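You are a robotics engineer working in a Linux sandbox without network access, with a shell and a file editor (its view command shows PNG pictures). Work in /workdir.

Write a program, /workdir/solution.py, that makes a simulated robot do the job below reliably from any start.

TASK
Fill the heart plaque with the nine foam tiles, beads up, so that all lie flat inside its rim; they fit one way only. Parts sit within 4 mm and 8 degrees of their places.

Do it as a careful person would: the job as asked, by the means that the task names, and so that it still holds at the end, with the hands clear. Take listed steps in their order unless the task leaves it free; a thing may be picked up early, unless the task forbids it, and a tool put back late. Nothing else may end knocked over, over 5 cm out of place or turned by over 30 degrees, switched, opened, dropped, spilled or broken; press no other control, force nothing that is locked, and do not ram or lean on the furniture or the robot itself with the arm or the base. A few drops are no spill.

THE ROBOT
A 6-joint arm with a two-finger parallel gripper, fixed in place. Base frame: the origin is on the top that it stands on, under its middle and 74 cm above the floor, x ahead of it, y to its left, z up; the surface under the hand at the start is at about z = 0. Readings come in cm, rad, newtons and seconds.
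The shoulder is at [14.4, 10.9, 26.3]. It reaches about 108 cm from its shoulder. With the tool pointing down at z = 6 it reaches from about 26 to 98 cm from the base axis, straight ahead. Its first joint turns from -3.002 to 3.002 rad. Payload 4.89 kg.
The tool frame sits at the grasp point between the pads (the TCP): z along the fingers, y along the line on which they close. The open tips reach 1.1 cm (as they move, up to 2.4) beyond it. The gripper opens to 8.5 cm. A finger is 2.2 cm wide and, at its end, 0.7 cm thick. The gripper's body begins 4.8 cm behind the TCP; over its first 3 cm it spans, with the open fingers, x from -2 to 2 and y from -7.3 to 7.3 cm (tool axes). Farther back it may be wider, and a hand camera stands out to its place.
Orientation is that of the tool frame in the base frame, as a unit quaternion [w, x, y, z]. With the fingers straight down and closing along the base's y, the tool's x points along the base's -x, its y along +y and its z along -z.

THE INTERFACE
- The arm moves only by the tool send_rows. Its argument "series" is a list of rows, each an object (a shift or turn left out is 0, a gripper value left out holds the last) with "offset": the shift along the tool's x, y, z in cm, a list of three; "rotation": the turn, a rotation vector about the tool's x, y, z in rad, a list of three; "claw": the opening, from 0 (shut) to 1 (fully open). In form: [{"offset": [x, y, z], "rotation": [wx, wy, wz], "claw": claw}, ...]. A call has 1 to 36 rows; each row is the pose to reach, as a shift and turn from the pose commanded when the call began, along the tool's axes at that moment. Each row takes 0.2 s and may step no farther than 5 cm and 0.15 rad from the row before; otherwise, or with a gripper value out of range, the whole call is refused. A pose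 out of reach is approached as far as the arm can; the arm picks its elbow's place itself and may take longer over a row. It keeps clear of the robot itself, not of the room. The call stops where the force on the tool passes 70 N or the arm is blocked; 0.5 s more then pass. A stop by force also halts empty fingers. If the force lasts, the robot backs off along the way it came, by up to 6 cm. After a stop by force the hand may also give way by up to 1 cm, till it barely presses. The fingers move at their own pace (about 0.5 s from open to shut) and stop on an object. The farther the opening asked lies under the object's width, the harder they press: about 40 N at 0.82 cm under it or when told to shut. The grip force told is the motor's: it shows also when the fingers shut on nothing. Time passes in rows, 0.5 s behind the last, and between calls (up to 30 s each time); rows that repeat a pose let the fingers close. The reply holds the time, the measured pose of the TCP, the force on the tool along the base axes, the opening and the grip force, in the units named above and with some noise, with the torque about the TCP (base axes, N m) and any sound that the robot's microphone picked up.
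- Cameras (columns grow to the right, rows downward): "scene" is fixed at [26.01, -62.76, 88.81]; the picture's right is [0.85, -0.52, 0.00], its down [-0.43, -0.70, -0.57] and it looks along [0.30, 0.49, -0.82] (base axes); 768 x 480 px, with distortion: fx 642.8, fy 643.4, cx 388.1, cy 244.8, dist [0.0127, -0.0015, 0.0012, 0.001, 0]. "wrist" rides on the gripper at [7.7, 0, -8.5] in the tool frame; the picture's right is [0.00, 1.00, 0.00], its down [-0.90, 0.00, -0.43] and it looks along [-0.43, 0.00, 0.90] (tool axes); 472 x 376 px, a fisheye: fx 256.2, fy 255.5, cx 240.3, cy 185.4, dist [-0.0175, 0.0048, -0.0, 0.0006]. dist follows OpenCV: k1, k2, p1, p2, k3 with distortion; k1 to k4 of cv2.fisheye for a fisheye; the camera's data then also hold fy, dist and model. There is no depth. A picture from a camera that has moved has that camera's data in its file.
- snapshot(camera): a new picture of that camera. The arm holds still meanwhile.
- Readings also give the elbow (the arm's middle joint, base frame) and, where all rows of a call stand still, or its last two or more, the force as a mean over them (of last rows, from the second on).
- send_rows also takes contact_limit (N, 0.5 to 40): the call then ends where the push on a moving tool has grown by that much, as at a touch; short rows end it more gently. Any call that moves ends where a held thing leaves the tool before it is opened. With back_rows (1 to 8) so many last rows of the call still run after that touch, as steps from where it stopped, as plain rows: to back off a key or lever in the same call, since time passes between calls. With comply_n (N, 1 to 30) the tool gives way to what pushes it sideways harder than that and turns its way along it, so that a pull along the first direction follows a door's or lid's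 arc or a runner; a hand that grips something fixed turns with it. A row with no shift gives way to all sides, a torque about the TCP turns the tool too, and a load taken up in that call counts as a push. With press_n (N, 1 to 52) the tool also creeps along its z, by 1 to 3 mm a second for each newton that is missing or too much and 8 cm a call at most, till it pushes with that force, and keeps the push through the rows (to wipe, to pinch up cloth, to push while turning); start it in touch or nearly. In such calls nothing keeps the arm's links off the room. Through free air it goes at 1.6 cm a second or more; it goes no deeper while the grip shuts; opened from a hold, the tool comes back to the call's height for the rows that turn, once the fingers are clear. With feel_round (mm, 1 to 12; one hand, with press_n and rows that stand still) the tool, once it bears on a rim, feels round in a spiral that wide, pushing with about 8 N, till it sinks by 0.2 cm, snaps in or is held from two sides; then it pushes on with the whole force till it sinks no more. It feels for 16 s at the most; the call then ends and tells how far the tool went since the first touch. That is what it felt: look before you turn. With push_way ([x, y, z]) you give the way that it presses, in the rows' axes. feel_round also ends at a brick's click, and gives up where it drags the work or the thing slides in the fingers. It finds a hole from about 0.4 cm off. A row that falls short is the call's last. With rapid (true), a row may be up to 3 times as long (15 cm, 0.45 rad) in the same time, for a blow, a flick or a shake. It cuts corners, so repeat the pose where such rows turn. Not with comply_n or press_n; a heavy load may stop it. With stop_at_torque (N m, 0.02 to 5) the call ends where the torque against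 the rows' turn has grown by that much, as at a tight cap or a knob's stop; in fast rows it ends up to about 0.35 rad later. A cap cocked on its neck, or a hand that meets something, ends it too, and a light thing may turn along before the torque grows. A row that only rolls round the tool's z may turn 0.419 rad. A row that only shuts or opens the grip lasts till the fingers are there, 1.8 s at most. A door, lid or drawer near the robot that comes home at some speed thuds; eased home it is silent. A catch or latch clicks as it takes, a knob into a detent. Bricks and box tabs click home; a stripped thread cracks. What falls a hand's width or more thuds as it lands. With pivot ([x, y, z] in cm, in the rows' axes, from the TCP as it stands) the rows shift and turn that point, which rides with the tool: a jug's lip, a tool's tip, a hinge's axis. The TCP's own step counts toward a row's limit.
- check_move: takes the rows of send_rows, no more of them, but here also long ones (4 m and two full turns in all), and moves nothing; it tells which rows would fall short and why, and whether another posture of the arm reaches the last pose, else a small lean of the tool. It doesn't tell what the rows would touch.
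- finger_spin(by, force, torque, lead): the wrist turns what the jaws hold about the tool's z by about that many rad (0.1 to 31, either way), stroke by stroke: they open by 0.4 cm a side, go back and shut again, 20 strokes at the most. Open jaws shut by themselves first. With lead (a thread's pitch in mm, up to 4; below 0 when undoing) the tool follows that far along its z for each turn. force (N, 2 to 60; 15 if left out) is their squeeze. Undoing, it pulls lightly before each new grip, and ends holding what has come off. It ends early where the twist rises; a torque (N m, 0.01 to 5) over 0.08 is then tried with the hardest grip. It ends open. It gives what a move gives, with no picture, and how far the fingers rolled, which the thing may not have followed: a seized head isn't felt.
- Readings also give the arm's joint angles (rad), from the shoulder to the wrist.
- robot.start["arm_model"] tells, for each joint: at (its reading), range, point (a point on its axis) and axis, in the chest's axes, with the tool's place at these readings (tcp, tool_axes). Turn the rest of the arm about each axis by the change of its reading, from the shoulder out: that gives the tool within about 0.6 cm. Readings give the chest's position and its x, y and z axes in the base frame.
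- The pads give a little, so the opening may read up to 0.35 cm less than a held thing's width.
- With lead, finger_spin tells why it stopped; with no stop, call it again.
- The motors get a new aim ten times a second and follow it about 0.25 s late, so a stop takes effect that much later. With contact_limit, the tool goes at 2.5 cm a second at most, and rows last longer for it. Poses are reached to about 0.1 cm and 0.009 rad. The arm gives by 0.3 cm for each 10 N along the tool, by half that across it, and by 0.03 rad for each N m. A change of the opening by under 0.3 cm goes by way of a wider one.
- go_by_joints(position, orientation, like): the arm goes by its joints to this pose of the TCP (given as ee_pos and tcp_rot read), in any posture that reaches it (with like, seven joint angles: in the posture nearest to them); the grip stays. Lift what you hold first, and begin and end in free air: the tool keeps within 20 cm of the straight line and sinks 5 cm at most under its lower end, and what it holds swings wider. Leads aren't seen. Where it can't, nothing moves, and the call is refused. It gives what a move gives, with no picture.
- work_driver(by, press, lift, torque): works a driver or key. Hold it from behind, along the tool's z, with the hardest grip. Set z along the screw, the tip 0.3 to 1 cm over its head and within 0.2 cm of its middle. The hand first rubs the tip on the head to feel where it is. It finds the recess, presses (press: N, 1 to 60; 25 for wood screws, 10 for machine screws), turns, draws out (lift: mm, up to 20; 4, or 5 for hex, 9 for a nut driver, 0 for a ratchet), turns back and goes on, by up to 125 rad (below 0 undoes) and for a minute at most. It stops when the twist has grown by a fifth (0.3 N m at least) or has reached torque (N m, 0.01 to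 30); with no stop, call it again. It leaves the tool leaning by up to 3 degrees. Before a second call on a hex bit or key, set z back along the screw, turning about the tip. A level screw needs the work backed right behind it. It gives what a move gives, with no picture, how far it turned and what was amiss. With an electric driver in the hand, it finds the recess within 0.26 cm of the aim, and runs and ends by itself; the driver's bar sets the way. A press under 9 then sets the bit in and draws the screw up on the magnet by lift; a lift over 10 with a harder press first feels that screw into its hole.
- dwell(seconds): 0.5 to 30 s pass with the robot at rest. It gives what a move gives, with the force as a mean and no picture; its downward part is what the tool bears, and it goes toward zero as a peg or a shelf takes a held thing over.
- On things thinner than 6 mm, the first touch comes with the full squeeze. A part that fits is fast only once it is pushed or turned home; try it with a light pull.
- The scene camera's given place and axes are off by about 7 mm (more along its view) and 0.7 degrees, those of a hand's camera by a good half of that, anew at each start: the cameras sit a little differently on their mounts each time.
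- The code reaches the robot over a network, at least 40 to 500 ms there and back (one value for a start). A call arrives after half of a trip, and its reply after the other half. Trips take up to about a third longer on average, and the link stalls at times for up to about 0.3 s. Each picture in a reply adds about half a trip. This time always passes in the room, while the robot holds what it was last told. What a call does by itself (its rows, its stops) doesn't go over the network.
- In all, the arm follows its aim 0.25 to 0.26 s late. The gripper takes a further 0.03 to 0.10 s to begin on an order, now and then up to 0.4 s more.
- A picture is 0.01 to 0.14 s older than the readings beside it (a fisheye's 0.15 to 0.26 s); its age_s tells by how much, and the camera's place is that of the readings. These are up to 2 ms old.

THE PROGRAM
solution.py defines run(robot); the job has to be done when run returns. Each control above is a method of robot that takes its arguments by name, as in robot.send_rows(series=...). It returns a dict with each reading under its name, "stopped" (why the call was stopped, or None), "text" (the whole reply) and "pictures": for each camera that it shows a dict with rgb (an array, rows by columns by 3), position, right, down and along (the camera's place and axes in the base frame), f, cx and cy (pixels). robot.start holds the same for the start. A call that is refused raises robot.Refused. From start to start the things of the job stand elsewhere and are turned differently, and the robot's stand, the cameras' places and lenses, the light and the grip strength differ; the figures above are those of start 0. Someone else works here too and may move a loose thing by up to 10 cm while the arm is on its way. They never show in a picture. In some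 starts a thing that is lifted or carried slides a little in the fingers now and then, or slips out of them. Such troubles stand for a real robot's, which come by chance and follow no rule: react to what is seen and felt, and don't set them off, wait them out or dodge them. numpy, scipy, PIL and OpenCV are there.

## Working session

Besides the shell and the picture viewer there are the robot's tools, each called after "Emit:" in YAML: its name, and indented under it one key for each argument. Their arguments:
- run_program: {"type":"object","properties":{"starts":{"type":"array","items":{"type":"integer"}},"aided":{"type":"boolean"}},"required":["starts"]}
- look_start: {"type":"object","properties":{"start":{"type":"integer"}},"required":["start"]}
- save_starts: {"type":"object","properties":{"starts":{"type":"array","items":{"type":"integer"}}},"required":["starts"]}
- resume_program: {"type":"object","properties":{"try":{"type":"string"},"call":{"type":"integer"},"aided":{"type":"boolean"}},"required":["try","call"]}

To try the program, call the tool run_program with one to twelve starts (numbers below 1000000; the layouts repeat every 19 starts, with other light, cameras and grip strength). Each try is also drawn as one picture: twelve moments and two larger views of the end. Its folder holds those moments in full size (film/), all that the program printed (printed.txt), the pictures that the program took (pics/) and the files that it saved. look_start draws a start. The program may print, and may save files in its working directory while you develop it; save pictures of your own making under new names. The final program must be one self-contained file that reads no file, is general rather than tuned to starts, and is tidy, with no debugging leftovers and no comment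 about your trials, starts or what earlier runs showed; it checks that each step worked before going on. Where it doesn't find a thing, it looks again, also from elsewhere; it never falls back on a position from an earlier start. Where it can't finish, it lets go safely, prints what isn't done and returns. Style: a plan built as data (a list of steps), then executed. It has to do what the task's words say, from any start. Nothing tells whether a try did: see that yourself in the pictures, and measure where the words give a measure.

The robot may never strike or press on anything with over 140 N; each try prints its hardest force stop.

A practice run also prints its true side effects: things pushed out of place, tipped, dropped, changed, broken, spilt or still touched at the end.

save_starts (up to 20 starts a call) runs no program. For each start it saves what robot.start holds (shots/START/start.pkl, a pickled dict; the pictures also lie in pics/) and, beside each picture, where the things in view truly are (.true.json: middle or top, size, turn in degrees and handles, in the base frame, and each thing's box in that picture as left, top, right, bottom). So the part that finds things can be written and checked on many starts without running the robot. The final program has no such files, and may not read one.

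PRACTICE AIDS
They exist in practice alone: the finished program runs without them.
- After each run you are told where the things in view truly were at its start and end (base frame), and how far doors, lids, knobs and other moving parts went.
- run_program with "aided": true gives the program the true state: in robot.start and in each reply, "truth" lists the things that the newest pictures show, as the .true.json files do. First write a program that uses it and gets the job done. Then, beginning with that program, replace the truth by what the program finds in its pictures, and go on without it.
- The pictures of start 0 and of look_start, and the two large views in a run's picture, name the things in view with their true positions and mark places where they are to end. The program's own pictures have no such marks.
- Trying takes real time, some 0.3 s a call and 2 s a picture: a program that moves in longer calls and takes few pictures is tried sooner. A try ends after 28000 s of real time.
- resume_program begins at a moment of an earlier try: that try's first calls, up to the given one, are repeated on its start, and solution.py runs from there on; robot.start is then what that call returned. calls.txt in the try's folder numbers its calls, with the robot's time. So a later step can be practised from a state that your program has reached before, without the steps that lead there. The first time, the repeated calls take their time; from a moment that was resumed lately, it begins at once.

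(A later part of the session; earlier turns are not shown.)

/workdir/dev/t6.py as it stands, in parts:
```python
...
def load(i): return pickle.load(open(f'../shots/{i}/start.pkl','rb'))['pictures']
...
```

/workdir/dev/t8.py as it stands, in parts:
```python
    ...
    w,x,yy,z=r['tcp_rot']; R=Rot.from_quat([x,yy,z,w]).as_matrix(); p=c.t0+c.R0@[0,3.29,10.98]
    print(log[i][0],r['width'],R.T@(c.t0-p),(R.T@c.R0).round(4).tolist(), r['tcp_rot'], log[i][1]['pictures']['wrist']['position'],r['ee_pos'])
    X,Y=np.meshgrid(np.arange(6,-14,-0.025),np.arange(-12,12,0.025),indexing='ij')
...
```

View /workdir/tmp/a.png

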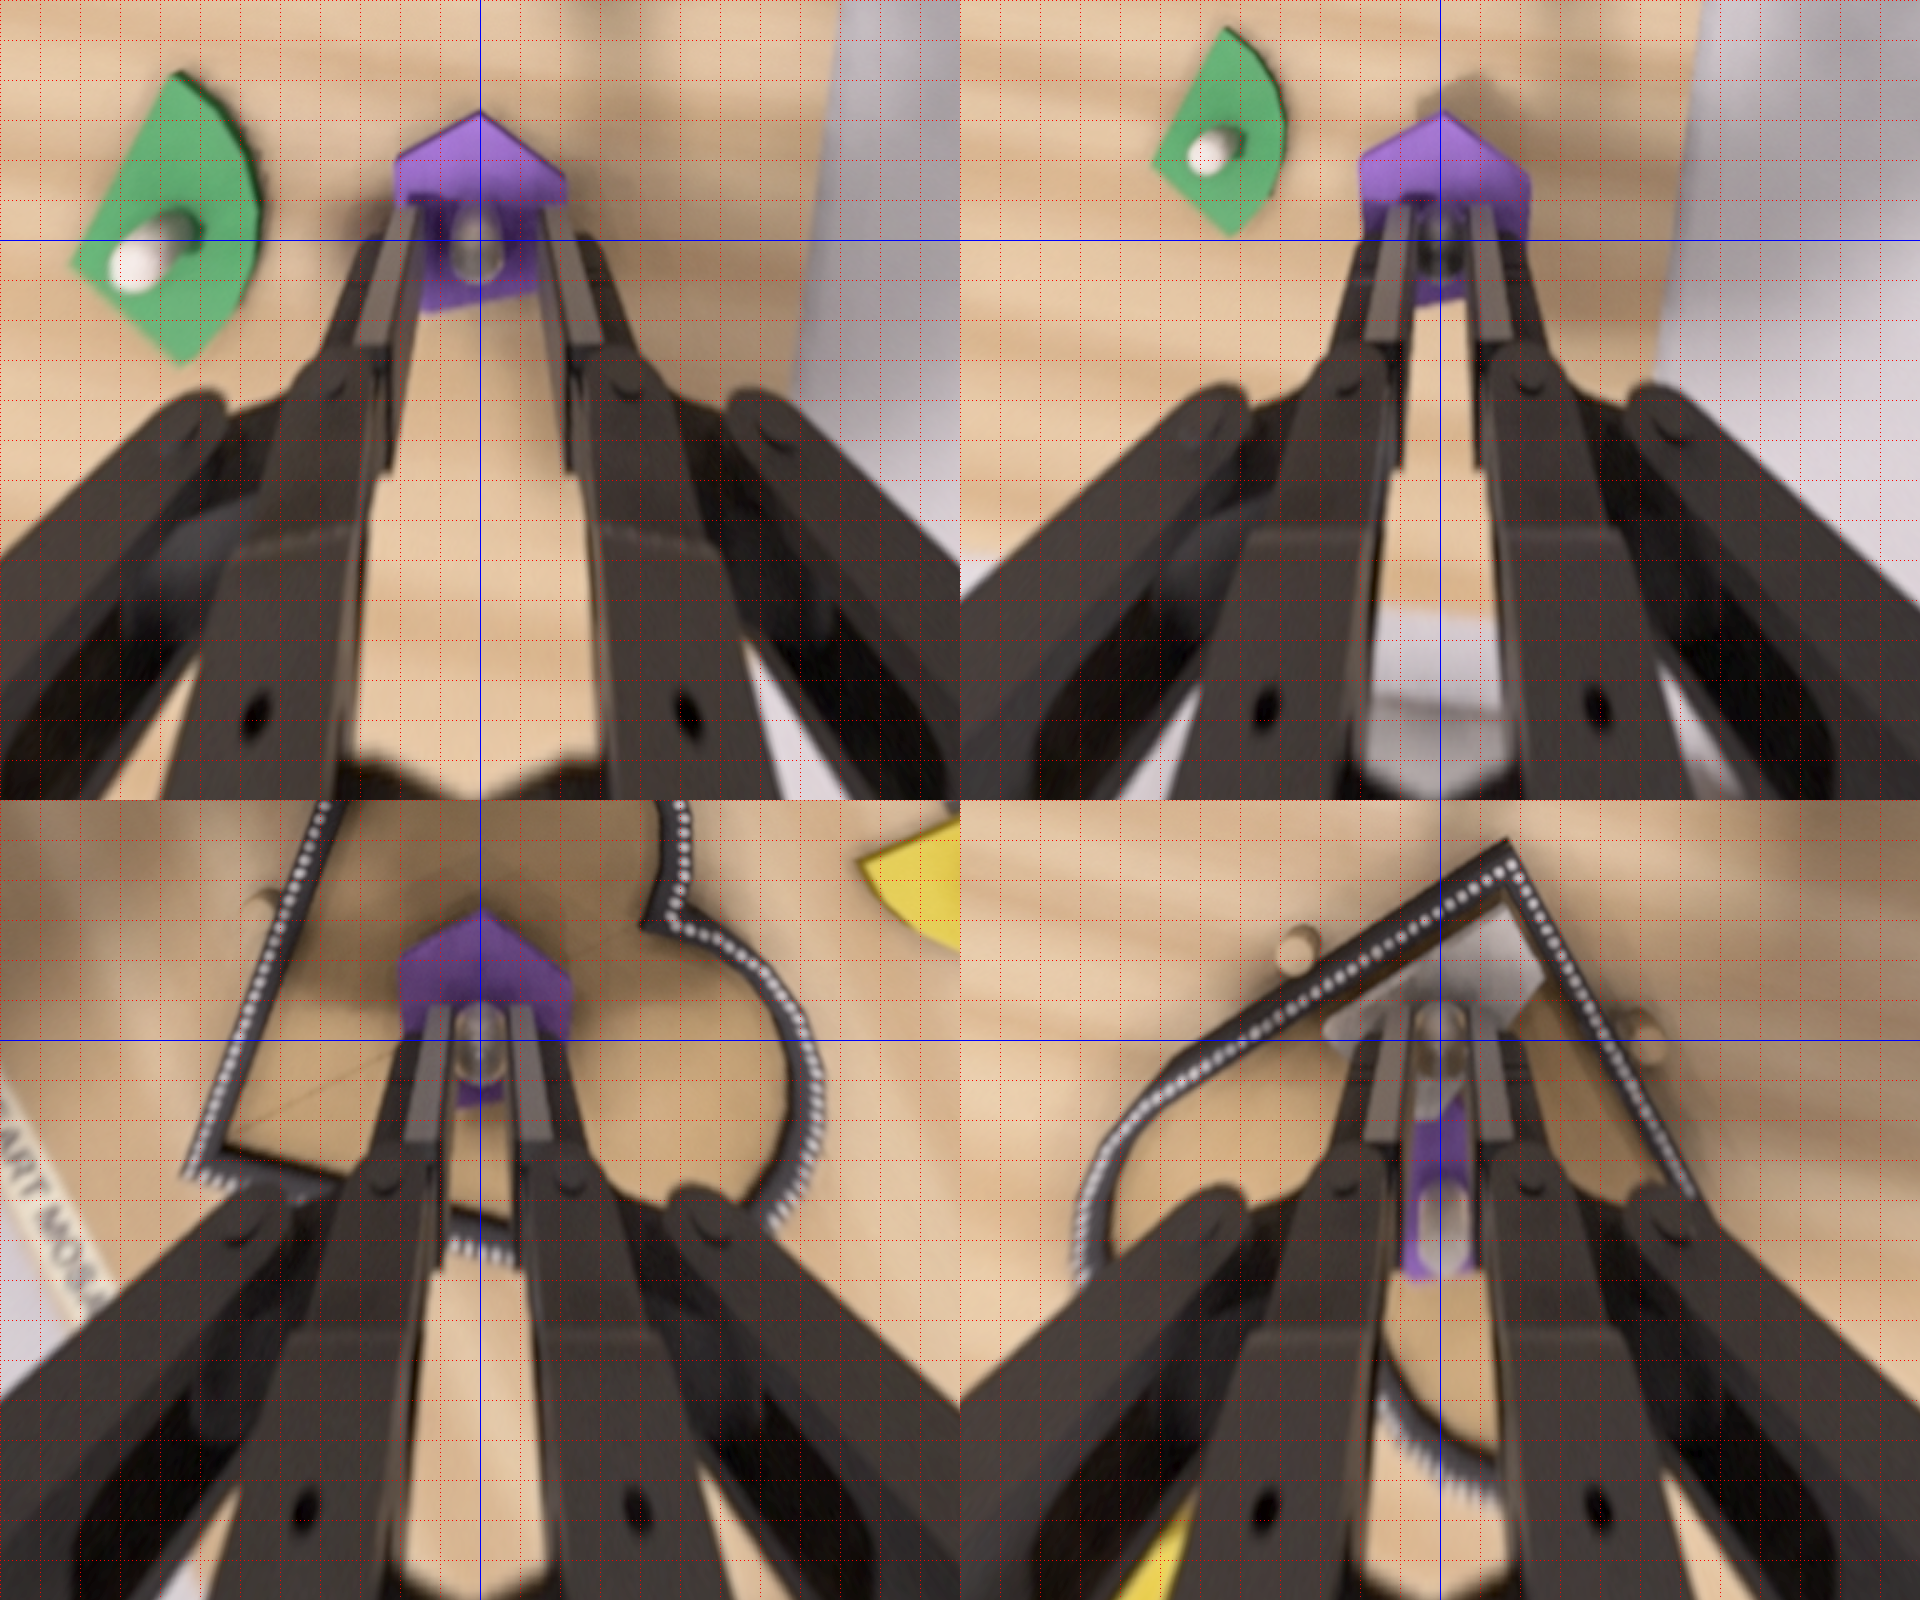

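```bash
cd /workdir && cp solution.py dev/collect.py && cat > dev/main.py <<'E'
"""Fill the heart plaque with its nine foam tiles, each carried by its bead.

Lengths are in cm, angles in rad, and poses are 4 x 4 matrices. The plaque's frame lies on its
floor, with y from the heart's tip to its notch. A tile's frame lies on its underside, below the
bead, and has the plaque's axes once the tile is laid.
"""
import cv2
import numpy as np
from scipy import ndimage
from scipy.optimize import linprog
from scipy.spatial import cKDTree
from scipy.spatial.transform import Rotation

# The tiles in laying order. Each is the part of the heart nearest to its seed. A laid tile is slid
# off its exact place by "snug", which gathers the play of the seams round the tiles still to come.
#              name       colour           seed              snug
TILE_TABLE = [("green", (55, 136, 77), (6.420, 3.387), (0.03, 0.04)),
              ("yellow", (217, 186, 52), (2.184, 4.491), (0.12, 0.03)),
              ("pink", (190, 105, 155), (3.996, -0.832), (0.14, 0.08)),
              ("blue", (45, 100, 196), (-6.628, 4.973), (-0.05, 0.02)),
              ("red", (208, 64, 75), (-2.212, 4.477), (-0.05, 0.06)),
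              ("orange", (226, 125, 55), (-5.010, 0.279), (-0.10, 0.09)),
              ("purple", (123, 80, 185), (-0.331, 0.380), (-0.08, 0.14)),
              ("teal", (30, 140, 145), (-2.019, -3.422), (-0.10, 0.04)),
              ("white", (206, 200, 202), (1.216, -4.838), (0.00, 0.05))]

PLAN = ([("find_plaque",), ("calibrate",)]
        + [("lay", name) for name, *_ in TILE_TABLE]
        + [("inspect",)])

SEAM = 0.11             # gap between two tiles
INSET = 0.537           # from the rim's row of dots to the tiles
RIM_PLAY = 0.05         # gap between a tile and the rim
THICK = 0.6             # height of a tile and of the rim
FLANK = 0.43            # how much of a tile's side shows in a picture
BEAD_WIDTH, BEAD_TOP = 1.25, 2.05
BOARD_Z, FLOOR_Z = 0.8, 1.7
DOT_COUNT, DOT_Z = 139, 0.76
WOOD = np.array([200.0, 170.0, 130.0])

TIP = 2.4               # from the TCP to the ends of the nearly shut fingers
PAD = 1.1               # half a finger's width
OPEN = 0.28             # clears a bead and stays off the beads next to it
LOOK_Z = 10.5           # lowest TCP height at which the empty hand travels
DOWN = np.diag([-1.0, 1.0, -1.0, 1.0])


class Failed(Exception):
    """A step did not work out."""


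# ---------------------------------------------------------------------------------------- geometry

def pose(x=0.0, y=0.0, z=0.0, rx=0.0, ry=0.0, rz=0.0):
    matrix = np.eye(4)
    matrix[:3, :3] = Rotation.from_rotvec([rx, ry, rz]).as_matrix()
    matrix[:3, 3] = x, y, z
    return matrix


def between(first, second):
    """The shift and rotation vector that lead from one pose to another, in the first one's axes."""
    step = np.linalg.inv(first) @ second
    return np.r_[step[:3, 3], Rotation.from_matrix(step[:3, :3]).as_rotvec()]


def apply(matrix, points):
    return points @ matrix[:3, :3].T + matrix[:3, 3]


def at_height(points, z):
    return np.concatenate([points, np.zeros_like(points[..., :1]) + np.asarray(z)[..., None]], -1)


def unit(vectors):
    return vectors / (np.linalg.norm(vectors, axis=-1, keepdims=True) + 1e-9)


def wrap(angle):
    return (angle + np.pi) % (2 * np.pi) - np.pi


def sides(polygon):
    """The edge vectors and outward normals of an anticlockwise polygon."""
    edges = np.roll(polygon, -1, 0) - polygon
    return edges, unit(np.c_[edges[:, 1], -edges[:, 0]])


def spread(polygon, count):
    """Evenly spaced points round a polygon."""
    run_up = np.r_[0, np.cumsum(np.linalg.norm(sides(polygon)[0], axis=1))]
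    stops = np.arange(count) / count * run_up[-1]
    return np.stack([np.interp(stops, run_up, np.r_[column, column[0]]) for column in polygon.T], 1)


def heart_outline():
    arc = np.radians(np.arange(-36, 145, 18))
    right = np.vstack([[0, -8.638], [3.997, 3.17] + 5.097 * np.c_[np.cos(arc), np.sin(arc)]])
    right[-1] -= right[-1, 0]
    return np.vstack([right, right[-2:0:-1] * [-1, 1]])


HEART = heart_outline()
DOTS = at_height(spread(HEART, DOT_COUNT), DOT_Z)


def cut_out(limits):
    """The corners of the region within limits (normal, reach, label), and each edge's label."""
    corners = [(np.array(corner), None) for corner in ((-20, -20), (20, -20), (20, 20), (-20, 20))]
    for normal, reach, label in limits:
        kept = []
        for (here, old), (there, _) in zip(corners, corners[1:] + corners[:1]):
            near, far = normal @ here - reach, normal @ there - reach
            if near <= 0:
                kept.append((here, old))
            if near * far < 0:
                kept.append((here + (there - here) * near / (near - far), label if near < 0 else old))
        corners = kept
    return np.array([corner for corner, _ in corners]), [label for _, label in corners]


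class Tile:
    """A tile's shape, colour and place in the plaque."""

    def __init__(self, name, colour, seed, snug):
        self.name, self.colour, self.pale = name, unit(np.array(colour)), np.ptp(colour) < 30
        limits = [(normal, normal @ corner - INSET, "rim")
                  for corner, edge, normal in zip(HEART, *sides(HEART))
                  if (corner + edge / 2)[0] * seed[0] > 0 or normal[1] < 0]
        for other, _, far_seed, _ in TILE_TABLE:
            if other != name:
                normal = unit(np.subtract(far_seed, seed))
                limits.append((normal, normal @ np.add(far_seed, seed) / 2 - SEAM / 2, other))
        corners, self.neighbours = cut_out(limits)
        moments = cv2.moments(corners.astype(np.float32))
        middle = np.array([moments["m10"], moments["m01"]]) / moments["m00"]
        self.corners = corners - middle
        self.home, self.snug = pose(*middle), pose(*(middle + snug))
        edges, self.normals = sides(self.corners)
        marks = [(k, self.corners[k] + unit(edge) * along) for k, edge in enumerate(edges)
                 for along in np.arange(0.2, np.linalg.norm(edge) - 0.15, 0.1)]
        self.mark_edge = np.array([k for k, _ in marks])
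        self.marks = np.array([point for _, point in marks])


TILES = {row[0]: Tile(*row) for row in TILE_TABLE}


def solve(residuals, guess, freedom, scale, rounds=6):
    """Robust least squares; each unknown is drawn to zero, with its freedom as standard deviation."""
    guess = np.array(guess, float)
    stiffness = np.diag(1 / np.square(freedom))
    for _ in range(rounds):
        miss = residuals(guess)
        slopes = np.stack([residuals(guess + step) - miss for step in 1e-5 * np.eye(len(guess))]) / 1e-5
        weighted = slopes / (scale ** 2 + miss ** 2)
        guess -= np.linalg.solve(weighted @ slopes.T + stiffness, weighted @ miss + stiffness @ guess)
    return guess


# ------------------------------------------------------------------------------------------ vision

class View:
    """A picture with its camera. A hand camera's view also knows the hand and what the fingers hide."""

    def __init__(self, picture, hand=None, width=0.0):
        self.rgb = np.asarray(picture["rgb"], np.float32)
        self.focal = np.array([picture["f"], picture.get("fy", picture["f"])])
        self.centre = np.array([picture["cx"], picture["cy"]])
        self.dist = np.array(picture.get("dist", np.zeros(5)), float)
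        self.fisheye = picture.get("model") == "fisheye"
        self.hand, self.width, self.balance = hand, width, np.ones(3)
        left, _, right = np.linalg.svd(np.c_[picture["right"], picture["down"], picture["along"]])
        self.eye = pose(*picture["position"])
        self.eye[:3, :3] = left @ right
        self.anchor = self.eye.copy()
        if hand is not None:
            self.anchor[:3, 3] = hand[:3, 3]

    def mounted(self, mount):
        """Puts the hand camera where its mount says, counted from the TCP in the camera's given axes."""
        self.eye = self.anchor @ mount
        return self

    def project(self, points):
        local = apply(np.linalg.inv(self.eye), points)
        off_axis = np.hypot(local[..., 0], local[..., 1]) + 1e-9
        angle = np.arctan2(off_axis, local[..., 2])
        if self.fisheye:
            radius, terms = angle, self.dist
        else:
            radius, terms = np.tan(np.minimum(angle, 1.1)), self.dist[[0, 1, 4]]
        radius = radius * np.polyval(np.r_[terms[::-1], 1], radius ** 2)
        return local[..., :2] * (radius / off_axis)[..., None] * self.focal + self.centre

    def sees(self, points):
        pixels = self.project(points)
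        seen = np.all((pixels > 6) & (pixels < np.array(self.rgb.shape[1::-1]) - 7), axis=-1)
        if self.fisheye:
            seen &= np.linalg.norm((pixels - self.centre) / self.focal, axis=-1) < 0.98
        if self.hand is not None:
            into_hand = np.linalg.inv(self.hand)
            eye = apply(into_hand, self.eye[:3, 3])
            rays = apply(into_hand, points) - eye
            at_tips = eye + rays * (TIP - eye[2]) / np.maximum(rays[..., 2:], 1e-3)
            behind, outside = PAD - at_tips[..., 0], np.abs(at_tips[..., 1]) - self.width / 2
            seen &= (behind < 4.4) & ((behind < -0.1) | (outside < -0.2) | (outside > 1.3 + behind / 3))
        return seen

    def colours(self, pixels, order=1):
        where = [pixels[..., 1], pixels[..., 0]]
        return self.balance * np.stack([ndimage.map_coordinates(plane, where, order=order, mode="nearest")
                                        for plane in np.moveaxis(self.rgb, -1, 0)], -1)

    def balance_on(self, plaque):
        """Takes out the camera's colour cast by the wooden board round the plaque."""
        patch = apply(plaque, grid(30, 12, 1.0) + [0, 0, BOARD_Z - FLOOR_Z])
        patch = patch[self.sees(patch) & (np.linalg.norm(patch - plaque[:3, 3], axis=-1) > 12)]
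        if len(patch) > 50:
            self.balance = self.balance * unit(WOOD) / np.median(unit(self.colours(self.project(patch))), 0)
        return self


def grid(half_x, half_y, step):
    across, along = (np.arange(-round(half / step), round(half / step) + 1) * step for half in (half_x, half_y))
    return at_height(np.stack(np.meshgrid(across, along), -1), 0.0)


def match(evidence, polygon, step, turns, filled):
    """For each cell of a map, the largest sum of evidence under a polygon centred there, and its turn."""
    half = int(np.linalg.norm(polygon, axis=1).max() / step) + 3
    best, best_turn = np.full(evidence.shape, -np.inf), np.zeros(evidence.shape)
    for turn in turns:
        corners = [np.int32(np.round((polygon @ pose(rz=turn)[:2, :2].T / step + half) * 4 + 1.5))]
        stencil = np.zeros((8 * half + 4,) * 2, np.float32)
        if filled:
            cv2.fillPoly(stencil, corners, 1.0)
        else:
            cv2.polylines(stencil, corners, True, 1.0, 3)
        stencil = cv2.resize(stencil, None, fx=0.25, fy=0.25, interpolation=cv2.INTER_AREA)
        total = cv2.filter2D(evidence.astype(np.float32), -1, stencil, borderType=cv2.BORDER_CONSTANT)
        best_turn[total > best] = turn
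        best = np.maximum(best, total)
    return best * step / np.linalg.norm(sides(polygon)[0], axis=1).sum(), best_turn


def spot_plaque(view, frame, half, step, turns):
    """The best match for the dark heart-shaped rim round a frame: (score, pose)."""
    cells = grid(half, half, step)
    points = apply(frame, cells + [0, 0, THICK / 2])
    light = np.log(view.colours(view.project(points))[..., 0] + 5)
    dark = np.clip(ndimage.black_tophat(light, int(3 / step)) / 0.6, 0, 1) * view.sees(points)
    score, turn = match(ndimage.gaussian_filter(dark, 0.25 / step) - ndimage.gaussian_filter(dark, 2 / step),
                        HEART, step, turns, filled=False)
    peak = np.unravel_index(score.argmax(), score.shape)
    return score[peak], frame @ pose(*cells[peak], rz=turn[peak])


def find_dots(view):
    """The pixels of small bright dots on a dark ground."""
    blue = view.rgb[..., 2]
    fine = cv2.GaussianBlur(blue, (0, 0), 0.7)
    peak = fine - cv2.GaussianBlur(blue, (0, 0), 1.6)
    ground = cv2.morphologyEx(fine, cv2.MORPH_OPEN, cv2.getStructuringElement(cv2.MORPH_ELLIPSE, (7, 7)))
    rows, columns = np.nonzero((peak == ndimage.maximum_filter(peak, 3)) & (peak > 3) & (ground < 0.72 * fine))
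    return np.c_[columns, rows].astype(float)


def pair_dots(view, plaque):
    """The rim's dots that show where they are expected, and their exact pixels."""
    points = apply(plaque, DOTS)
    expected = view.project(points)
    shown = view.sees(points) & (cKDTree(find_dots(view)).query(expected)[0] < 2)
    size = 0.11 * view.focal[0] / np.linalg.norm(points[shown] - view.eye[:3, 3], axis=1)
    window = grid(5, 5, 0.5)[..., :2].reshape(-1, 2)
    reach = np.square(window).sum(1) / size[:, None] ** 2
    pixels = expected[shown]
    for _ in range(8):
        blue = ndimage.map_coordinates(view.rgb[..., 2], (pixels[:, None] + window).T[::-1], order=1).T
        low = np.where(reach < 2.6, blue, 255).min(1, keepdims=True)
        high = np.where(reach < 1, blue, 0).max(1, keepdims=True)
        weight = np.clip((blue - low) / (high - low + 1e-6) - 0.35, 0, 0.3) * (reach < 2.6)
        pixels = pixels + weight @ window / (weight.sum(1, keepdims=True) + 1e-9)
    near = np.linalg.norm(pixels - expected[shown], axis=1) < 2
    return DOTS[shown][near], pixels[near]


def fit_rim(views, mount, plaque, freedom, bands):
    """Fits the camera's mount and the plaque's pose to the rim's dots: (mount, plaque, dots that agree).

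    The row of dots is first matched as a curve, within ever narrower bands of pixels, then dot by dot.
    """
    def misses(change):
        new_mount, new_plaque = mount @ pose(*change[:6]), plaque @ pose(*change[6:])
        return np.concatenate([((view.mounted(new_mount).project(apply(new_plaque, points)) - pixels) * across)
                               .sum(-1).ravel() for view, points, pixels, across in pairs])

    change = np.zeros(12)
    curve = at_height(spread(HEART, 2000), DOT_Z)
    for band in (*bands, None, None):
        pairs, guess = [], plaque @ pose(*change[6:])
        for view in views:
            view.mounted(mount @ pose(*change[:6]))
            if band:
                line, pixels = view.project(apply(guess, curve)), find_dots(view)
                distance, nearest = cKDTree(line).query(pixels)
                keep = (distance < band) & view.sees(apply(guess, curve[nearest]))
                pairs.append((view, curve[nearest[keep]], pixels[keep], sides(line)[1][nearest[keep]]))
            else:
                pairs.append((view, *pair_dots(view, guess), np.eye(2)[:, None]))
        change = solve(misses, change, freedom, band / 6 if band else 0.3)
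    agreeing = np.sum(np.abs(misses(change)) < 0.6) / 2
    return mount @ pose(*change[:6]), plaque @ pose(*change[6:]), agreeing / len(views)


def likeness(colours, tile):
    """From 0 to 1, how much more the colours resemble this tile than the wood, grey or any other tile."""
    palette = np.array([tile.colour, unit(WOOD)] + [other.colour for other in TILES.values() if other is not tile])
    angles = np.arccos(np.clip(unit(colours + 1) @ palette.T, -1, 1))
    own, rival = angles[..., 0], angles[..., 1:].min(-1)
    return np.clip(0.5 + 1.5 * (rival - own) / (rival + own), 0, 1) * np.clip(colours.max(-1) / 20 - 1, 0, 1)


def spot_tile(view, tile, frame, half, step, count=1):
    """The best matches for a tile lying about level round a frame, as a list of (score, pose)."""
    cells = grid(*half, step)
    points = apply(frame, cells + [0, 0, THICK - 0.1])
    colours, seen = view.colours(view.project(points)), view.sees(points)
    like = likeness(colours, tile) * seen
    relief, soft = (np.log(colours[..., 2] + 5), 0.06) if tile.pale else (like, 0.3)
    slope = np.array(np.gradient(ndimage.gaussian_filter(relief, 0.7 if tile.pale else 0.2 / step), step))
    slope *= seen / (np.linalg.norm(slope, axis=0) + soft)
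    inflow = -np.gradient(slope[0], axis=0) - np.gradient(slope[1], axis=1)
    score, turn = match(inflow, tile.corners * (0.95 if tile.pale else 1), step, np.arange(0, 6.28, 0.1), filled=True)
    score *= np.minimum(ndimage.uniform_filter(like, int(3.5 / step)) / 0.6, 1)
    peaks = np.argwhere(score == ndimage.maximum_filter(score, int(5 / step)))
    peaks = sorted(map(tuple, peaks), key=lambda peak: -score[peak])[:count]
    return [(score[peak], frame @ pose(*cells[peak], rz=turn[peak])) for peak in peaks]


def find_edges(view, tile, guess, band, hemmed):
    """Looks across a tile's expected outline for its edges: (tile points, pixels, normals, share found).

    A side that faces the camera is measured at its foot, where the ground's colour sets in. Other
    edges, and those hemmed in by a neighbour, are measured where the top face's colour ends.
    """
    top, foot = (apply(guess, at_height(tile.marks, z)) for z in (THICK, THICK - FLANK))
    outward = at_height(tile.normals[tile.mark_edge], 0.0) @ guess[:3, :3].T
    facing = np.sum((view.eye[:3, 3] - top) * outward, 1) > 0
    facing &= ~np.isin(tile.neighbours, hemmed)[tile.mark_edge]
    pixels = view.project(top)
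    along = unit(view.project(top + 0.01 * np.cross(guess[:3, 2], outward)) - pixels)
    normals = np.c_[-along[:, 1], along[:, 0]]
    flank = facing * np.sum((view.project(foot) - pixels) * normals, 1)

    def profile(origin, offsets):
        return view.colours(pixels[:, None] + normals[:, None] * (origin[:, None] + offsets)[..., None], 3)

    def apart(colour, other):
        return colour - other * np.sum(colour * other, 1)[:, None] / (np.square(other).sum(1)[:, None] + 300)

    margin = max(band, 2.5) + np.arange(0, 1.6, 0.5)
    inner, outer = profile(0 * flank, -margin).mean(1), profile(flank, margin).mean(1)
    ground, own = apart(outer, inner), apart(inner, outer)
    distinct = np.linalg.norm(ground, axis=1) > np.maximum(8, 0.1 * np.linalg.norm(outer, axis=1))
    at_foot = facing & distinct
    rising = unit(np.where(at_foot[:, None], ground, -np.where(distinct[:, None], own, inner)))
    offsets = np.arange(-band - 2, band + 2.01, 0.25)
    signal = np.sum(profile(flank * at_foot, offsets) * rising[:, None], -1)
    slope = 4 * ndimage.gaussian_filter1d(signal, 2, axis=1, order=1)
    peak = np.where(np.abs(offsets) <= band, slope, -np.inf).argmax(1)
    before, best, after = (slope[np.arange(len(peak)), peak + k] for k in (-1, 0, 1))
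    shift = flank * at_foot + offsets[peak] + 0.125 * (before - after) / np.minimum(before - 2 * best + after, -1e-6)
    seen = view.sees(top)
    found = seen & (best > 1.5) & (best >= np.maximum(before, after)) & (likeness(inner, tile) > 0.3)
    points = at_height(tile.marks, THICK - FLANK * at_foot)
    return points[found], (pixels + normals * shift[:, None])[found], normals[found], seen.sum()


def fit_tile(views, tile, guess, freedom, bands=(6, 4, 2.5, 2), hemmed=()):
    """Fits a tile's pose to its edges in the views: (share of the visible outline that agrees, pose)."""
    def misses(change):
        moved = guess @ pose(*change)
        return np.concatenate([np.sum((view.project(apply(moved, points)) - pixels) * normals, 1)
                               for view, (points, pixels, normals, _) in zip(views, edges)])

    change = np.zeros(6)
    for band in bands:
        edges = [find_edges(view, tile, guess @ pose(*change), band, hemmed) for view in views]
        change = solve(misses, change, freedom, band / 5, rounds=4)
    visible = max(sum(edge[3] for edge in edges), 40)
    return np.exp(-np.square(misses(change))).sum() / visible, guess @ pose(*change)


def best_of(scored):
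    return max(scored, key=lambda entry: entry[0])


def triangulate_tile(views, tile, guess, hemmed=()):
    """A tile's pose from close views, level or tilted, given where the first view shows it: (share, pose)."""
    sight = guess[:3, 3] - views[0].eye[:3, 3]
    starts = [pose(*(sight / sight[2] * rise)) @ guess @ pose(rx=rx, ry=ry)
              for rise in (0, -0.8, 0.9) for rx, ry in ((0, 0), (0.3, 0), (-0.3, 0), (0, 0.3), (0, -0.3))]
    freedom = (1, 1, 1, 0.2, 0.2, 0.3)
    best = (0.0, guess)
    for start in starts:
        best = best_of([best, fit_tile(views, tile, start, freedom, (8, 6, 4, 2.5), hemmed)])
        if best[0] > 0.85:
            break
    return fit_tile(views, tile, best[1], freedom, (2.5, 2, 2), hemmed)
E
cat > dev/e1.py <<'E'
import pickle,json,glob,time,sys
from main import *
np.set_printoptions(precision=2,suppress=True,linewidth=170)
SZ={(4.5,5.9):'red',(5.1,6.1):'yellow',(4.4,5.9):'blue',(4.7,7.4):'green',(5.6,5.6):'orange',(4.9,5.1):'purple',(5.8,5.7):'pink',(5.1,5.4):'teal',(5.1,5.8):'white'}
for t in TILES.values(): print(t.name,t.home[:2,3],np.ptp(t.corners,axis=0),t.neighbours)
for i in range(20):
    s=pickle.load(open(f'../shots/{i}/start.pkl','rb')); T=json.load(open(glob.glob(f'../shots/{i}/pics/*scene*.true.json')[0]))['things']
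    v=View(s['pictures']['scene']); t0=time.time()
    sc,P=spot_plaque(v,pose(40,0,FLOOR_Z),70,0.3,np.arange(0,6.28,0.08))
    b=[t for t in T if t['name']=='heart mosaic board'][0]
    print(i,round(sc,2),P[:2,3]-b['centre'][:2],round(np.degrees(between(pose(),P)[5])-b['yaw'],1),round(time.time()-t0,1),v.balance_on(P).balance)
    out=''
    for t in T:
        if t['name']!='foam tile': continue
        n=SZ[tuple(t['size'][:2])]
        r=spot_tile(v,TILES[n],P@pose(z=BOARD_Z-FLOOR_Z),(48,34),0.16,3)
        d=[np.linalg.norm(p[:2,3]-t['centre'][:2]) for _,p in r]
        out+=f" {n[:3]} "+'/'.join(f"{a:.2f}{'*' if e<3.5 else ''}" for (a,_),e in zip(r[:2+(d[0]>3.5)],d))
    print('   ',out,round(time.time()-t0,1))
E
cd dev && python3 e1.py
```

```text
green [6.35 3.65] [4.67 7.4 ] ['rim', 'rim', 'rim', 'rim', 'rim', 'rim', 'rim', 'rim', 'yellow', 'pink']
yellow [2.5  4.81] [5.14 6.09] ['green', 'rim', 'rim', 'rim', 'rim', 'red', 'purple', 'pink']
pink [ 3.98 -0.65] [5.85 5.66] ['rim', 'green', 'yellow', 'purple', 'white']
blue [-6.29  4.71] [4.41 5.88] ['rim', 'rim', 'rim', 'rim', 'rim', 'rim', 'orange', 'red']
red [-2.37  4.72] [4.49 5.89] ['rim', 'rim', 'rim', 'rim', 'blue', 'orange', 'purple', 'yellow']
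orange [-5.08  0.49] [5.6  5.56] ['blue', 'rim', 'rim', 'teal', 'purple', 'red']
purple [-0.26  0.41] [4.92 5.12] ['yellow', 'red', 'orange', 'teal', 'white', 'pink']
teal [-2.06 -3.23] [5.13 5.38] ['purple', 'orange', 'rim', 'white']
white [ 0.98 -4.72] [5.13 5.82] ['rim', 'pink', 'purple', 'teal', 'rim']
0 0.73 [ 0.1 -0.9] 1.3 0.8 [1.05 0.99 0.92]
     red 0.83*/0.00 yel 0.81*/0.00 blu 0.79*/0.38 gre 0.66*/0.49 ora 0.82*/0.43 pur 0.82*/0.07 pin 0.81*/0.01 tea 0.80*/0.03 whi 0.93*/0.73 7.7
1 0.74 [-0.6 -1.2] 0.8 0.8 [1.04 1.   0.93]
     red 0.81*/0.00 yel 0.82*/0.01 blu 0.72*/0.05 gre 0.82*/0.03 ora 0.79*/0.02 pur 0.82*/0.13 pin 0.80*/0.01 tea 0.79*/0.10 whi 0.81*/0.63 7.3
2 0.72 [-0.5 -1.2] 1.3 0.8 [1.03 1.   0.93]
     red 0.77*/0.00 yel 0.77*/0.01 blu 0.66*/0.37 gre 0.76*/0.46 ora 0.82*/0.26 pur 0.59*/0.06 pin 0.75*/0.06 tea 0.80*/0.03 whi 0.91*/0.70 7.8
3 0.7 [0.8 0.8] 0.8 0.8 [0.98 1.01 1.03]
     red 0.70*/0.00 yel 0.80*/0.00 blu 0.74*/0.00 gre 0.76*/0.02 ora 0.72*/0.01 pur 0.82*/0.03 pin 0.67*/0.05 tea 0.72*/0.00 whi 0.79*/0.61 7.6Traceback (most recent call last):
  File "/workdir/dev/e1.py", line 10, in <module>
    b=[t for t in T if t['name']=='heart mosaic board'][0]
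      ~~~~~~~~~~~~~~~~~~~~~~~~~~~~~~~~~~~~~~~~~~~~~~~~~^^^
IndexError: list index out of range
```

```bash
cd /workdir/dev && sed -i "s/t\['name'\]=='heart mosaic board'/t['name']=='heart plaque'/; s/for i in range(20)/for i in range(4,20)/" e1.py && python3 e1.py | tail -n +10
```

```text
Traceback (most recent call last):
  File "/workdir/dev/e1.py", line 10, in <module>
    b=[t for t in T if t['name']=='heart plaque'][0]
      ~~~~~~~~~~~~~~~~~~~~~~~~~~~~~~~~~~~~~~~~~~~^^^
IndexError: list index out of range
```

```bash
cd /workdir/dev && python3 - <<'E'
s=open('e1.py').read()
s=s.replace("T=json.load(open(glob.glob(f'../shots/{i}/pics/*scene*.true.json')[0]))['things']","T=list({str(t['size']):t for f in glob.glob(f'../shots/{i}/pics/*.true.json') for t in json.load(open(f))['things']}.values())")
s=s.replace("b=[t for t in T if t['name']=='heart plaque'][0]","b=([t for t in T if t['name']=='heart plaque']+[dict(centre=[0,0],yaw=0)])[0]")
open('e1.py','w').write(s)
E
python3 e1.py | tail -n +10
```

```text
4 0.73 [17.8 52.8] 45.8 0.8 [1.01 0.99 0.99]
     red 0.82*/0.00 yel 0.80*/0.01 blu 0.80*/0.36 gre 0.67*/0.48 ora 0.81*/0.46 pur 0.82*/0.13 pin 0.81*/0.02 tea 0.78*/0.12 whi 0.71/0.66/0.62 7.4
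5 0.69 [ 53.5 -16.5] -43.7 0.9 [0.98 1.   1.05]
     red 0.73*/0.00 yel 0.65*/0.07 blu 0.77*/0.39 gre 0.65*/0.41 ora 0.77*/0.11 pur 0.68*/0.03 pin 0.67*/0.03 tea 0.51*/0.00 whi 0.68*/0.65 8.1
6 0.74 [-1.  0.] 1.3 0.8 [1.01 1.01 0.98]
     red 0.81*/0.01 yel 0.77*/0.02 blu 0.76*/0.31 gre 0.82*/0.45 ora 0.81*/0.39 pur 0.79*/0.15 pin 0.80*/0.06 tea 0.72*/0.14 whi 0.77*/0.72 7.4
7 0.63 [-1.5 -0.1] 0.0 0.8 [0.99 1.02 0.99]
     red 0.82*/0.00 yel 0.82*/0.03 blu 0.76*/0.33 gre 0.81*/0.50 ora 0.73*/0.43 pur 0.82*/0.13 pin 0.82*/0.02 tea 0.79*/0.08 whi 0.93*/0.78 7.6
8 0.7 [-0.6  0.9] 0.0 0.7 [0.98 1.01 1.04]
     red 0.81*/0.00 yel 0.79*/0.01 blu 0.67*/0.06 gre 0.81*/0.13 ora 0.76*/0.05 pur 0.82*/0.10 pin 0.82*/0.02 tea 0.63*/0.08 whi 0.84*/0.71 7.7
9 0.69 [-0.4 -2.1] 0.0 0.7 [0.98 1.01 1.02]
     red 0.81*/0.00 yel 0.74*/0.01 blu 0.72*/0.33 gre 0.80*/0.47 ora 0.79*/0.40 pur 0.79*/0.04 pin 0.80*/0.03 tea 0.71*/0.01 whi 0.93*/0.68 7.6
10 0.67 [ 2.1 -2.4] 0.0 0.8 [0.97 1.02 1.04]
     red 0.77*/0.01 yel 0.74/0.07/0.03 blu 0.71*/0.08 gre 0.74*/0.42 ora 0.73/0.36/0.02 pur 0.81*/0.11 pin 0.79/0.03/0.02 tea 0.65*/0.09 whi 0.73/0.72/0.67 7.6
11 0.76 [ 54.7 -10.5] -43.7 0.8 [1.08 0.98 0.89]
     red 0.78*/0.00 yel 0.82*/0.00 blu 0.72*/0.13 gre 0.82*/0.09 ora 0.76*/0.02 pur 0.82*/0.14 pin 0.82*/0.06 tea 0.68*/0.13 whi 0.90*/0.71 7.4
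12 0.72 [1.  0.7] 0.8 0.7 [0.93 1.05 1.11]
     red 0.81*/0.01 yel 0.73*/0.04 blu 0.73*/0.37 gre 0.80*/0.41 ora 0.79*/0.25 pur 0.76*/0.12 pin 0.74*/0.04 tea 0.70*/0.05 whi 0.89*/0.68 6.7
13 0.74 [0.4 0.1] 1.3 0.7 [1.02 0.98 0.99]
     red 0.82*/0.00 yel 0.71*/0.01 blu 0.75*/0.37 gre 0.78*/0.42 ora 0.80*/0.23 pur 0.78*/0.10 pin 0.74*/0.01 tea 0.59*/0.07 whi 0.90*/0.68 7.1
14 0.75 [-2.2 -0.2] 1.3 0.7 [0.95 1.02 1.1 ]
     red 0.75*/0.02 yel 0.65*/0.11 blu 0.67*/0.35 gre 0.73*/0.45 ora 0.61*/0.36 pur 0.76*/0.23 pin 0.72*/0.06 tea 0.70*/0.12 whi 0.79*/0.69 7.2
15 0.68 [ 0.5 -0.3] 0.0 0.8 [1.   1.01 1.  ]
     red 0.76*/0.00 yel 0.81*/0.00 blu 0.72*/0.11 gre 0.82*/0.04 ora 0.78*/0.02 pur 0.83*/0.15 pin 0.81*/0.02 tea 0.72*/0.16 whi 0.79*/0.72 7.2
16 0.76 [ 0.2 -1.6] 0.8 0.7 [0.95 1.03 1.09]
     red 0.47*/0.01 yel 0.78*/0.05 blu 0.74*/0.37 gre 0.75*/0.42 ora 0.81*/0.38 pur 0.68*/0.20 pin 0.81*/0.05 tea 0.74*/0.13 whi 0.90*/0.76 7.4
17 0.62 [0.8 1.8] 0.0 0.7 [1.04 1.   0.92]
     red 0.84*/0.00 yel 0.71*/0.01 blu 0.56*/0.29 gre 0.81*/0.42 ora 0.82*/0.09 pur 0.79*/0.03 pin 0.66*/0.04 tea 0.72*/0.01 whi 0.90*/0.73 7.2
18 0.68 [ 0.3 -0.3] 0.0 0.7 [0.96 1.02 1.07]
     red 0.81*/0.00 yel 0.82*/0.01 blu 0.81*/0.35 gre 0.79*/0.50 ora 0.81*/0.35 pur 0.79*/0.06 pin 0.74*/0.04 tea 0.79*/0.01 whi 0.92*/0.67 7.1
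19 0.74 [-0.1 -1.7] 1.3 0.7 [0.97 1.02 1.04]
     red 0.76*/0.03 yel 0.69*/0.18 blu 0.73*/0.40 gre 0.55*/0.44 ora 0.76*/0.36 pur 0.74*/0.22 pin 0.74*/0.05 tea 0.75*/0.10 whi 0.82*/0.66 7.4
```

```bash
cd /workdir/dev && cat > e2.py <<'E'
import pickle,json,glob,time,sys
from main import *
np.set_printoptions(precision=3,suppress=True,linewidth=170)
SZ={(4.5,5.9):'red',(5.1,6.1):'yellow',(4.4,5.9):'blue',(4.7,7.4):'green',(5.6,5.6):'orange',(4.9,5.1):'purple',(5.8,5.7):'pink',(5.1,5.4):'teal',(5.1,5.8):'white'}
def hand(r):
    m=pose(*r['ee_pos']); m[:3,:3]=Rotation.from_quat(np.roll(r['tcp_rot'],-1)).as_matrix(); return m
def draw(v,tile,P,hemmed=()):
    c=v.project(P[:3,3]); k=3; o=c-60
    im=cv2.warpAffine(v.rgb,np.array([[k,0,-k*o[0]],[0,k,-k*o[1]]],float),(120*k,120*k),flags=cv2.INTER_CUBIC).clip(0,255).astype(np.uint8)[...,::-1].copy()
    pts,px,n,_=find_edges(v,tile,P,2,hemmed)
    for p in v.project(apply(P,pts))[::2]: cv2.circle(im,tuple(np.int32((p-o)*k*16)),12,(0,0,0),-1,cv2.LINE_AA,4)
    for p in px[1::2]: cv2.circle(im,tuple(np.int32((p-o)*k*16)),12,(0,255,0),-1,cv2.LINE_AA,4)
    return im
def sheet(ims,n=5,f='../tmp/a.png'):
    ims=ims+[ims[0]*0]*(-len(ims)%n); cv2.imwrite(f,np.vstack([np.hstack(ims[i:i+n]) for i in range(0,len(ims),n)]))
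if __name__=='__main__':
  ims=[]
  for i in (8,1,6,10,16,2,15):
    s,log=pickle.load(open(f'../runs/007_start{i}/log.pkl','rb'))
    T=s['truth']; T=T['things'] if isinstance(T,dict) else T
    b=[t for t in T if t['name']=='heart mosaic board'][0]; true=pose(*b['centre'][:2],1.7,rz=np.radians(b['yaw']))
    v=View(s['pictures']['wrist'],hand(s)); mount=np.linalg.inv(v.anchor)@v.eye; m0=mount
    V=[View(l[1]['pictures']['wrist'],hand(l[2]),l[2]['width']) for l in log]
    print(i,'creep',np.std([v.eye[:3,3]-(v.anchor@pose(0,-3.29,-10.98))[:3,3] for v in V],0))
    sc,P=spot_plaque(V[0].mounted(mount),true@pose(1,2,rz=0.04),16,0.12,np.arange(-0.2,0.21,0.02)); t0=time.time()
    print('  ',sc,between(true,P))
    mount,P,n=fit_rim(V[1:5],mount,P,[.6,.6,1,.02,.02,.02,1,1,.3,.003,.003,.1],(16,8,4,2))
    print('  ',n,between(m0,mount),between(true,P),time.time()-t0)
    bal=V[0].mounted(mount).balance_on(P).balance
    for v in V: v.mounted(mount).balance=bal
    for k in range(6,len(log),3):
        t=[t for t in T if tuple(t['size'])==log[k][0]][0]; tile=TILES[SZ[log[k][0][:2]]]; t0=time.time()
        r=spot_tile(V[k-1],tile,P@pose(z=BOARD_Z-FLOOR_Z),(48,34),0.16,2)
        d=[np.linalg.norm(p[:2,3]-t['centre'][:2]) for _,p in r]
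        o='/'.join(f"{a:.2f}{'*' if e<2 else ''}" for (a,_),e in zip(r,d))
        sc,g=spot_tile(V[k],tile,pose(*t['centre'][:2],0.6),(14,14),0.1)[0]
        sh,Q=triangulate_tile(V[k:k+2],tile,g)
        cen=apply(Q,np.r_[(tile.corners.max(0)+tile.corners.min(0))/2,1.0])
        print('     ',tile.name,o,round(sc,2),round(sh,2),cen-t['centre'],round(np.degrees(np.arctan2(Q[1,0],Q[0,0]))-t['yaw'],1),round(np.degrees(np.arccos(Q[2,2])),1),t['tilt'],round(time.time()-t0,1))
        ims.append(draw(V[k],tile,Q))
  sheet(ims)
E
python3 e2.py
```

```text
8 creep [0.018 0.014 0.021]
   0.6506079422905247 [ 0.017 -0.441  0.     0.     0.    -0.02 ]
   104.875 [ 0.314  0.292 -0.146  0.003  0.007 -0.009] [ 0.013 -0.     0.127  0.001 -0.     0.007] 0.29389095306396484
      white 0.56/0.55 0.69 0.86 [-0.001 -0.021  0.203] 0.3 12.3 14 1.3
1 creep [0.021 0.021 0.009]
   0.6549414651447051 [-0.468 -0.341  0.     0.     0.    -0.08 ]
   110.375 [ 0.146  0.194  0.056 -0.004  0.003 -0.006] [0.026 0.053 0.009 0.002 0.002 0.002] 0.30150794982910156
      white 0.68*/0.56 0.69 0.95 [ 0.004 -0.002  0.053] 0.5 1.3 0 1.3
6 creep [0.022 0.015 0.012]
   0.5993887346567829 [ 0.122 -0.077  0.     0.     0.     0.02 ]
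   111.0 [-0.138  0.164 -0.651  0.005  0.005  0.001] [ 0.024  0.049  0.056 -0.     0.     0.005] 0.3048851490020752
      white 0.75*/0.61 0.89 0.95 [ 0.022 -0.044  0.112] 0.2 1.6 0 1.3
10 creep [0.009 0.015 0.017]
   0.6755214429052334 [ 0.142 -0.556  0.     0.     0.    -0.02 ]
   111.5 [ 0.023 -0.068  0.422  0.001  0.012  0.006] [-0.003  0.03  -0.001  0.    -0.001  0.001] 0.32969021797180176
      white 0.82*/0.67 0.79 0.91 [ 0.037  0.031 -0.027] -0.3 26.6 26 1.3
16 creep [0.015 0.022 0.016]
   0.587932921370926 [ 0.357  0.053  0.     0.     0.    -0.08 ]
   108.875 [ 0.116 -0.432 -0.882 -0.003 -0.003  0.002] [ 0.011 -0.031  0.023 -0.001 -0.001  0.001] 0.31322336196899414
      red 0.63*/0.00 0.8 0.93 [-0.013  0.042  0.072] -0.1 19.4 18 1.4
      white 0.88*/0.59 0.86 0.92 [ 0.003 -0.02   0.088] -0.0 1.5 0 1.2
2 creep [0.016 0.012 0.025]
   0.690456716500362 [-0.731  0.249  0.     0.     0.    -0.02 ]
   102.875 [-0.039  0.316  0.314 -0.003 -0.008 -0.008] [ 0.008  0.059  0.099 -0.003 -0.     0.004] 0.29041075706481934
      yellow 0.75*/0.00 0.84 0.85 [-0.002  0.009  0.09 ] 0.2 10.8 10 1.4
      blue 0.65*/0.00 0.82 0.88 [-0.003 -0.105  0.046] -0.4 14.0 16 1.4
      white 0.88*/0.60 0.81 0.76 [ 0.072 -0.06   0.203] 0.6 1.7 0 4.1
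15 creep [0.023 0.014 0.016]
   0.577241172073793 [-0.458 -0.58   0.     0.     0.    -0.08 ]
   107.625 [ 0.275  0.468 -0.669 -0.006  0.005 -0.008] [-0.01   0.021  0.148 -0.001 -0.     0.005] 0.3098161220550537
      white 0.89*/0.63 0.83 0.83 [ 0.066 -0.115  0.091] 0.2 7.2 0 4.2
```

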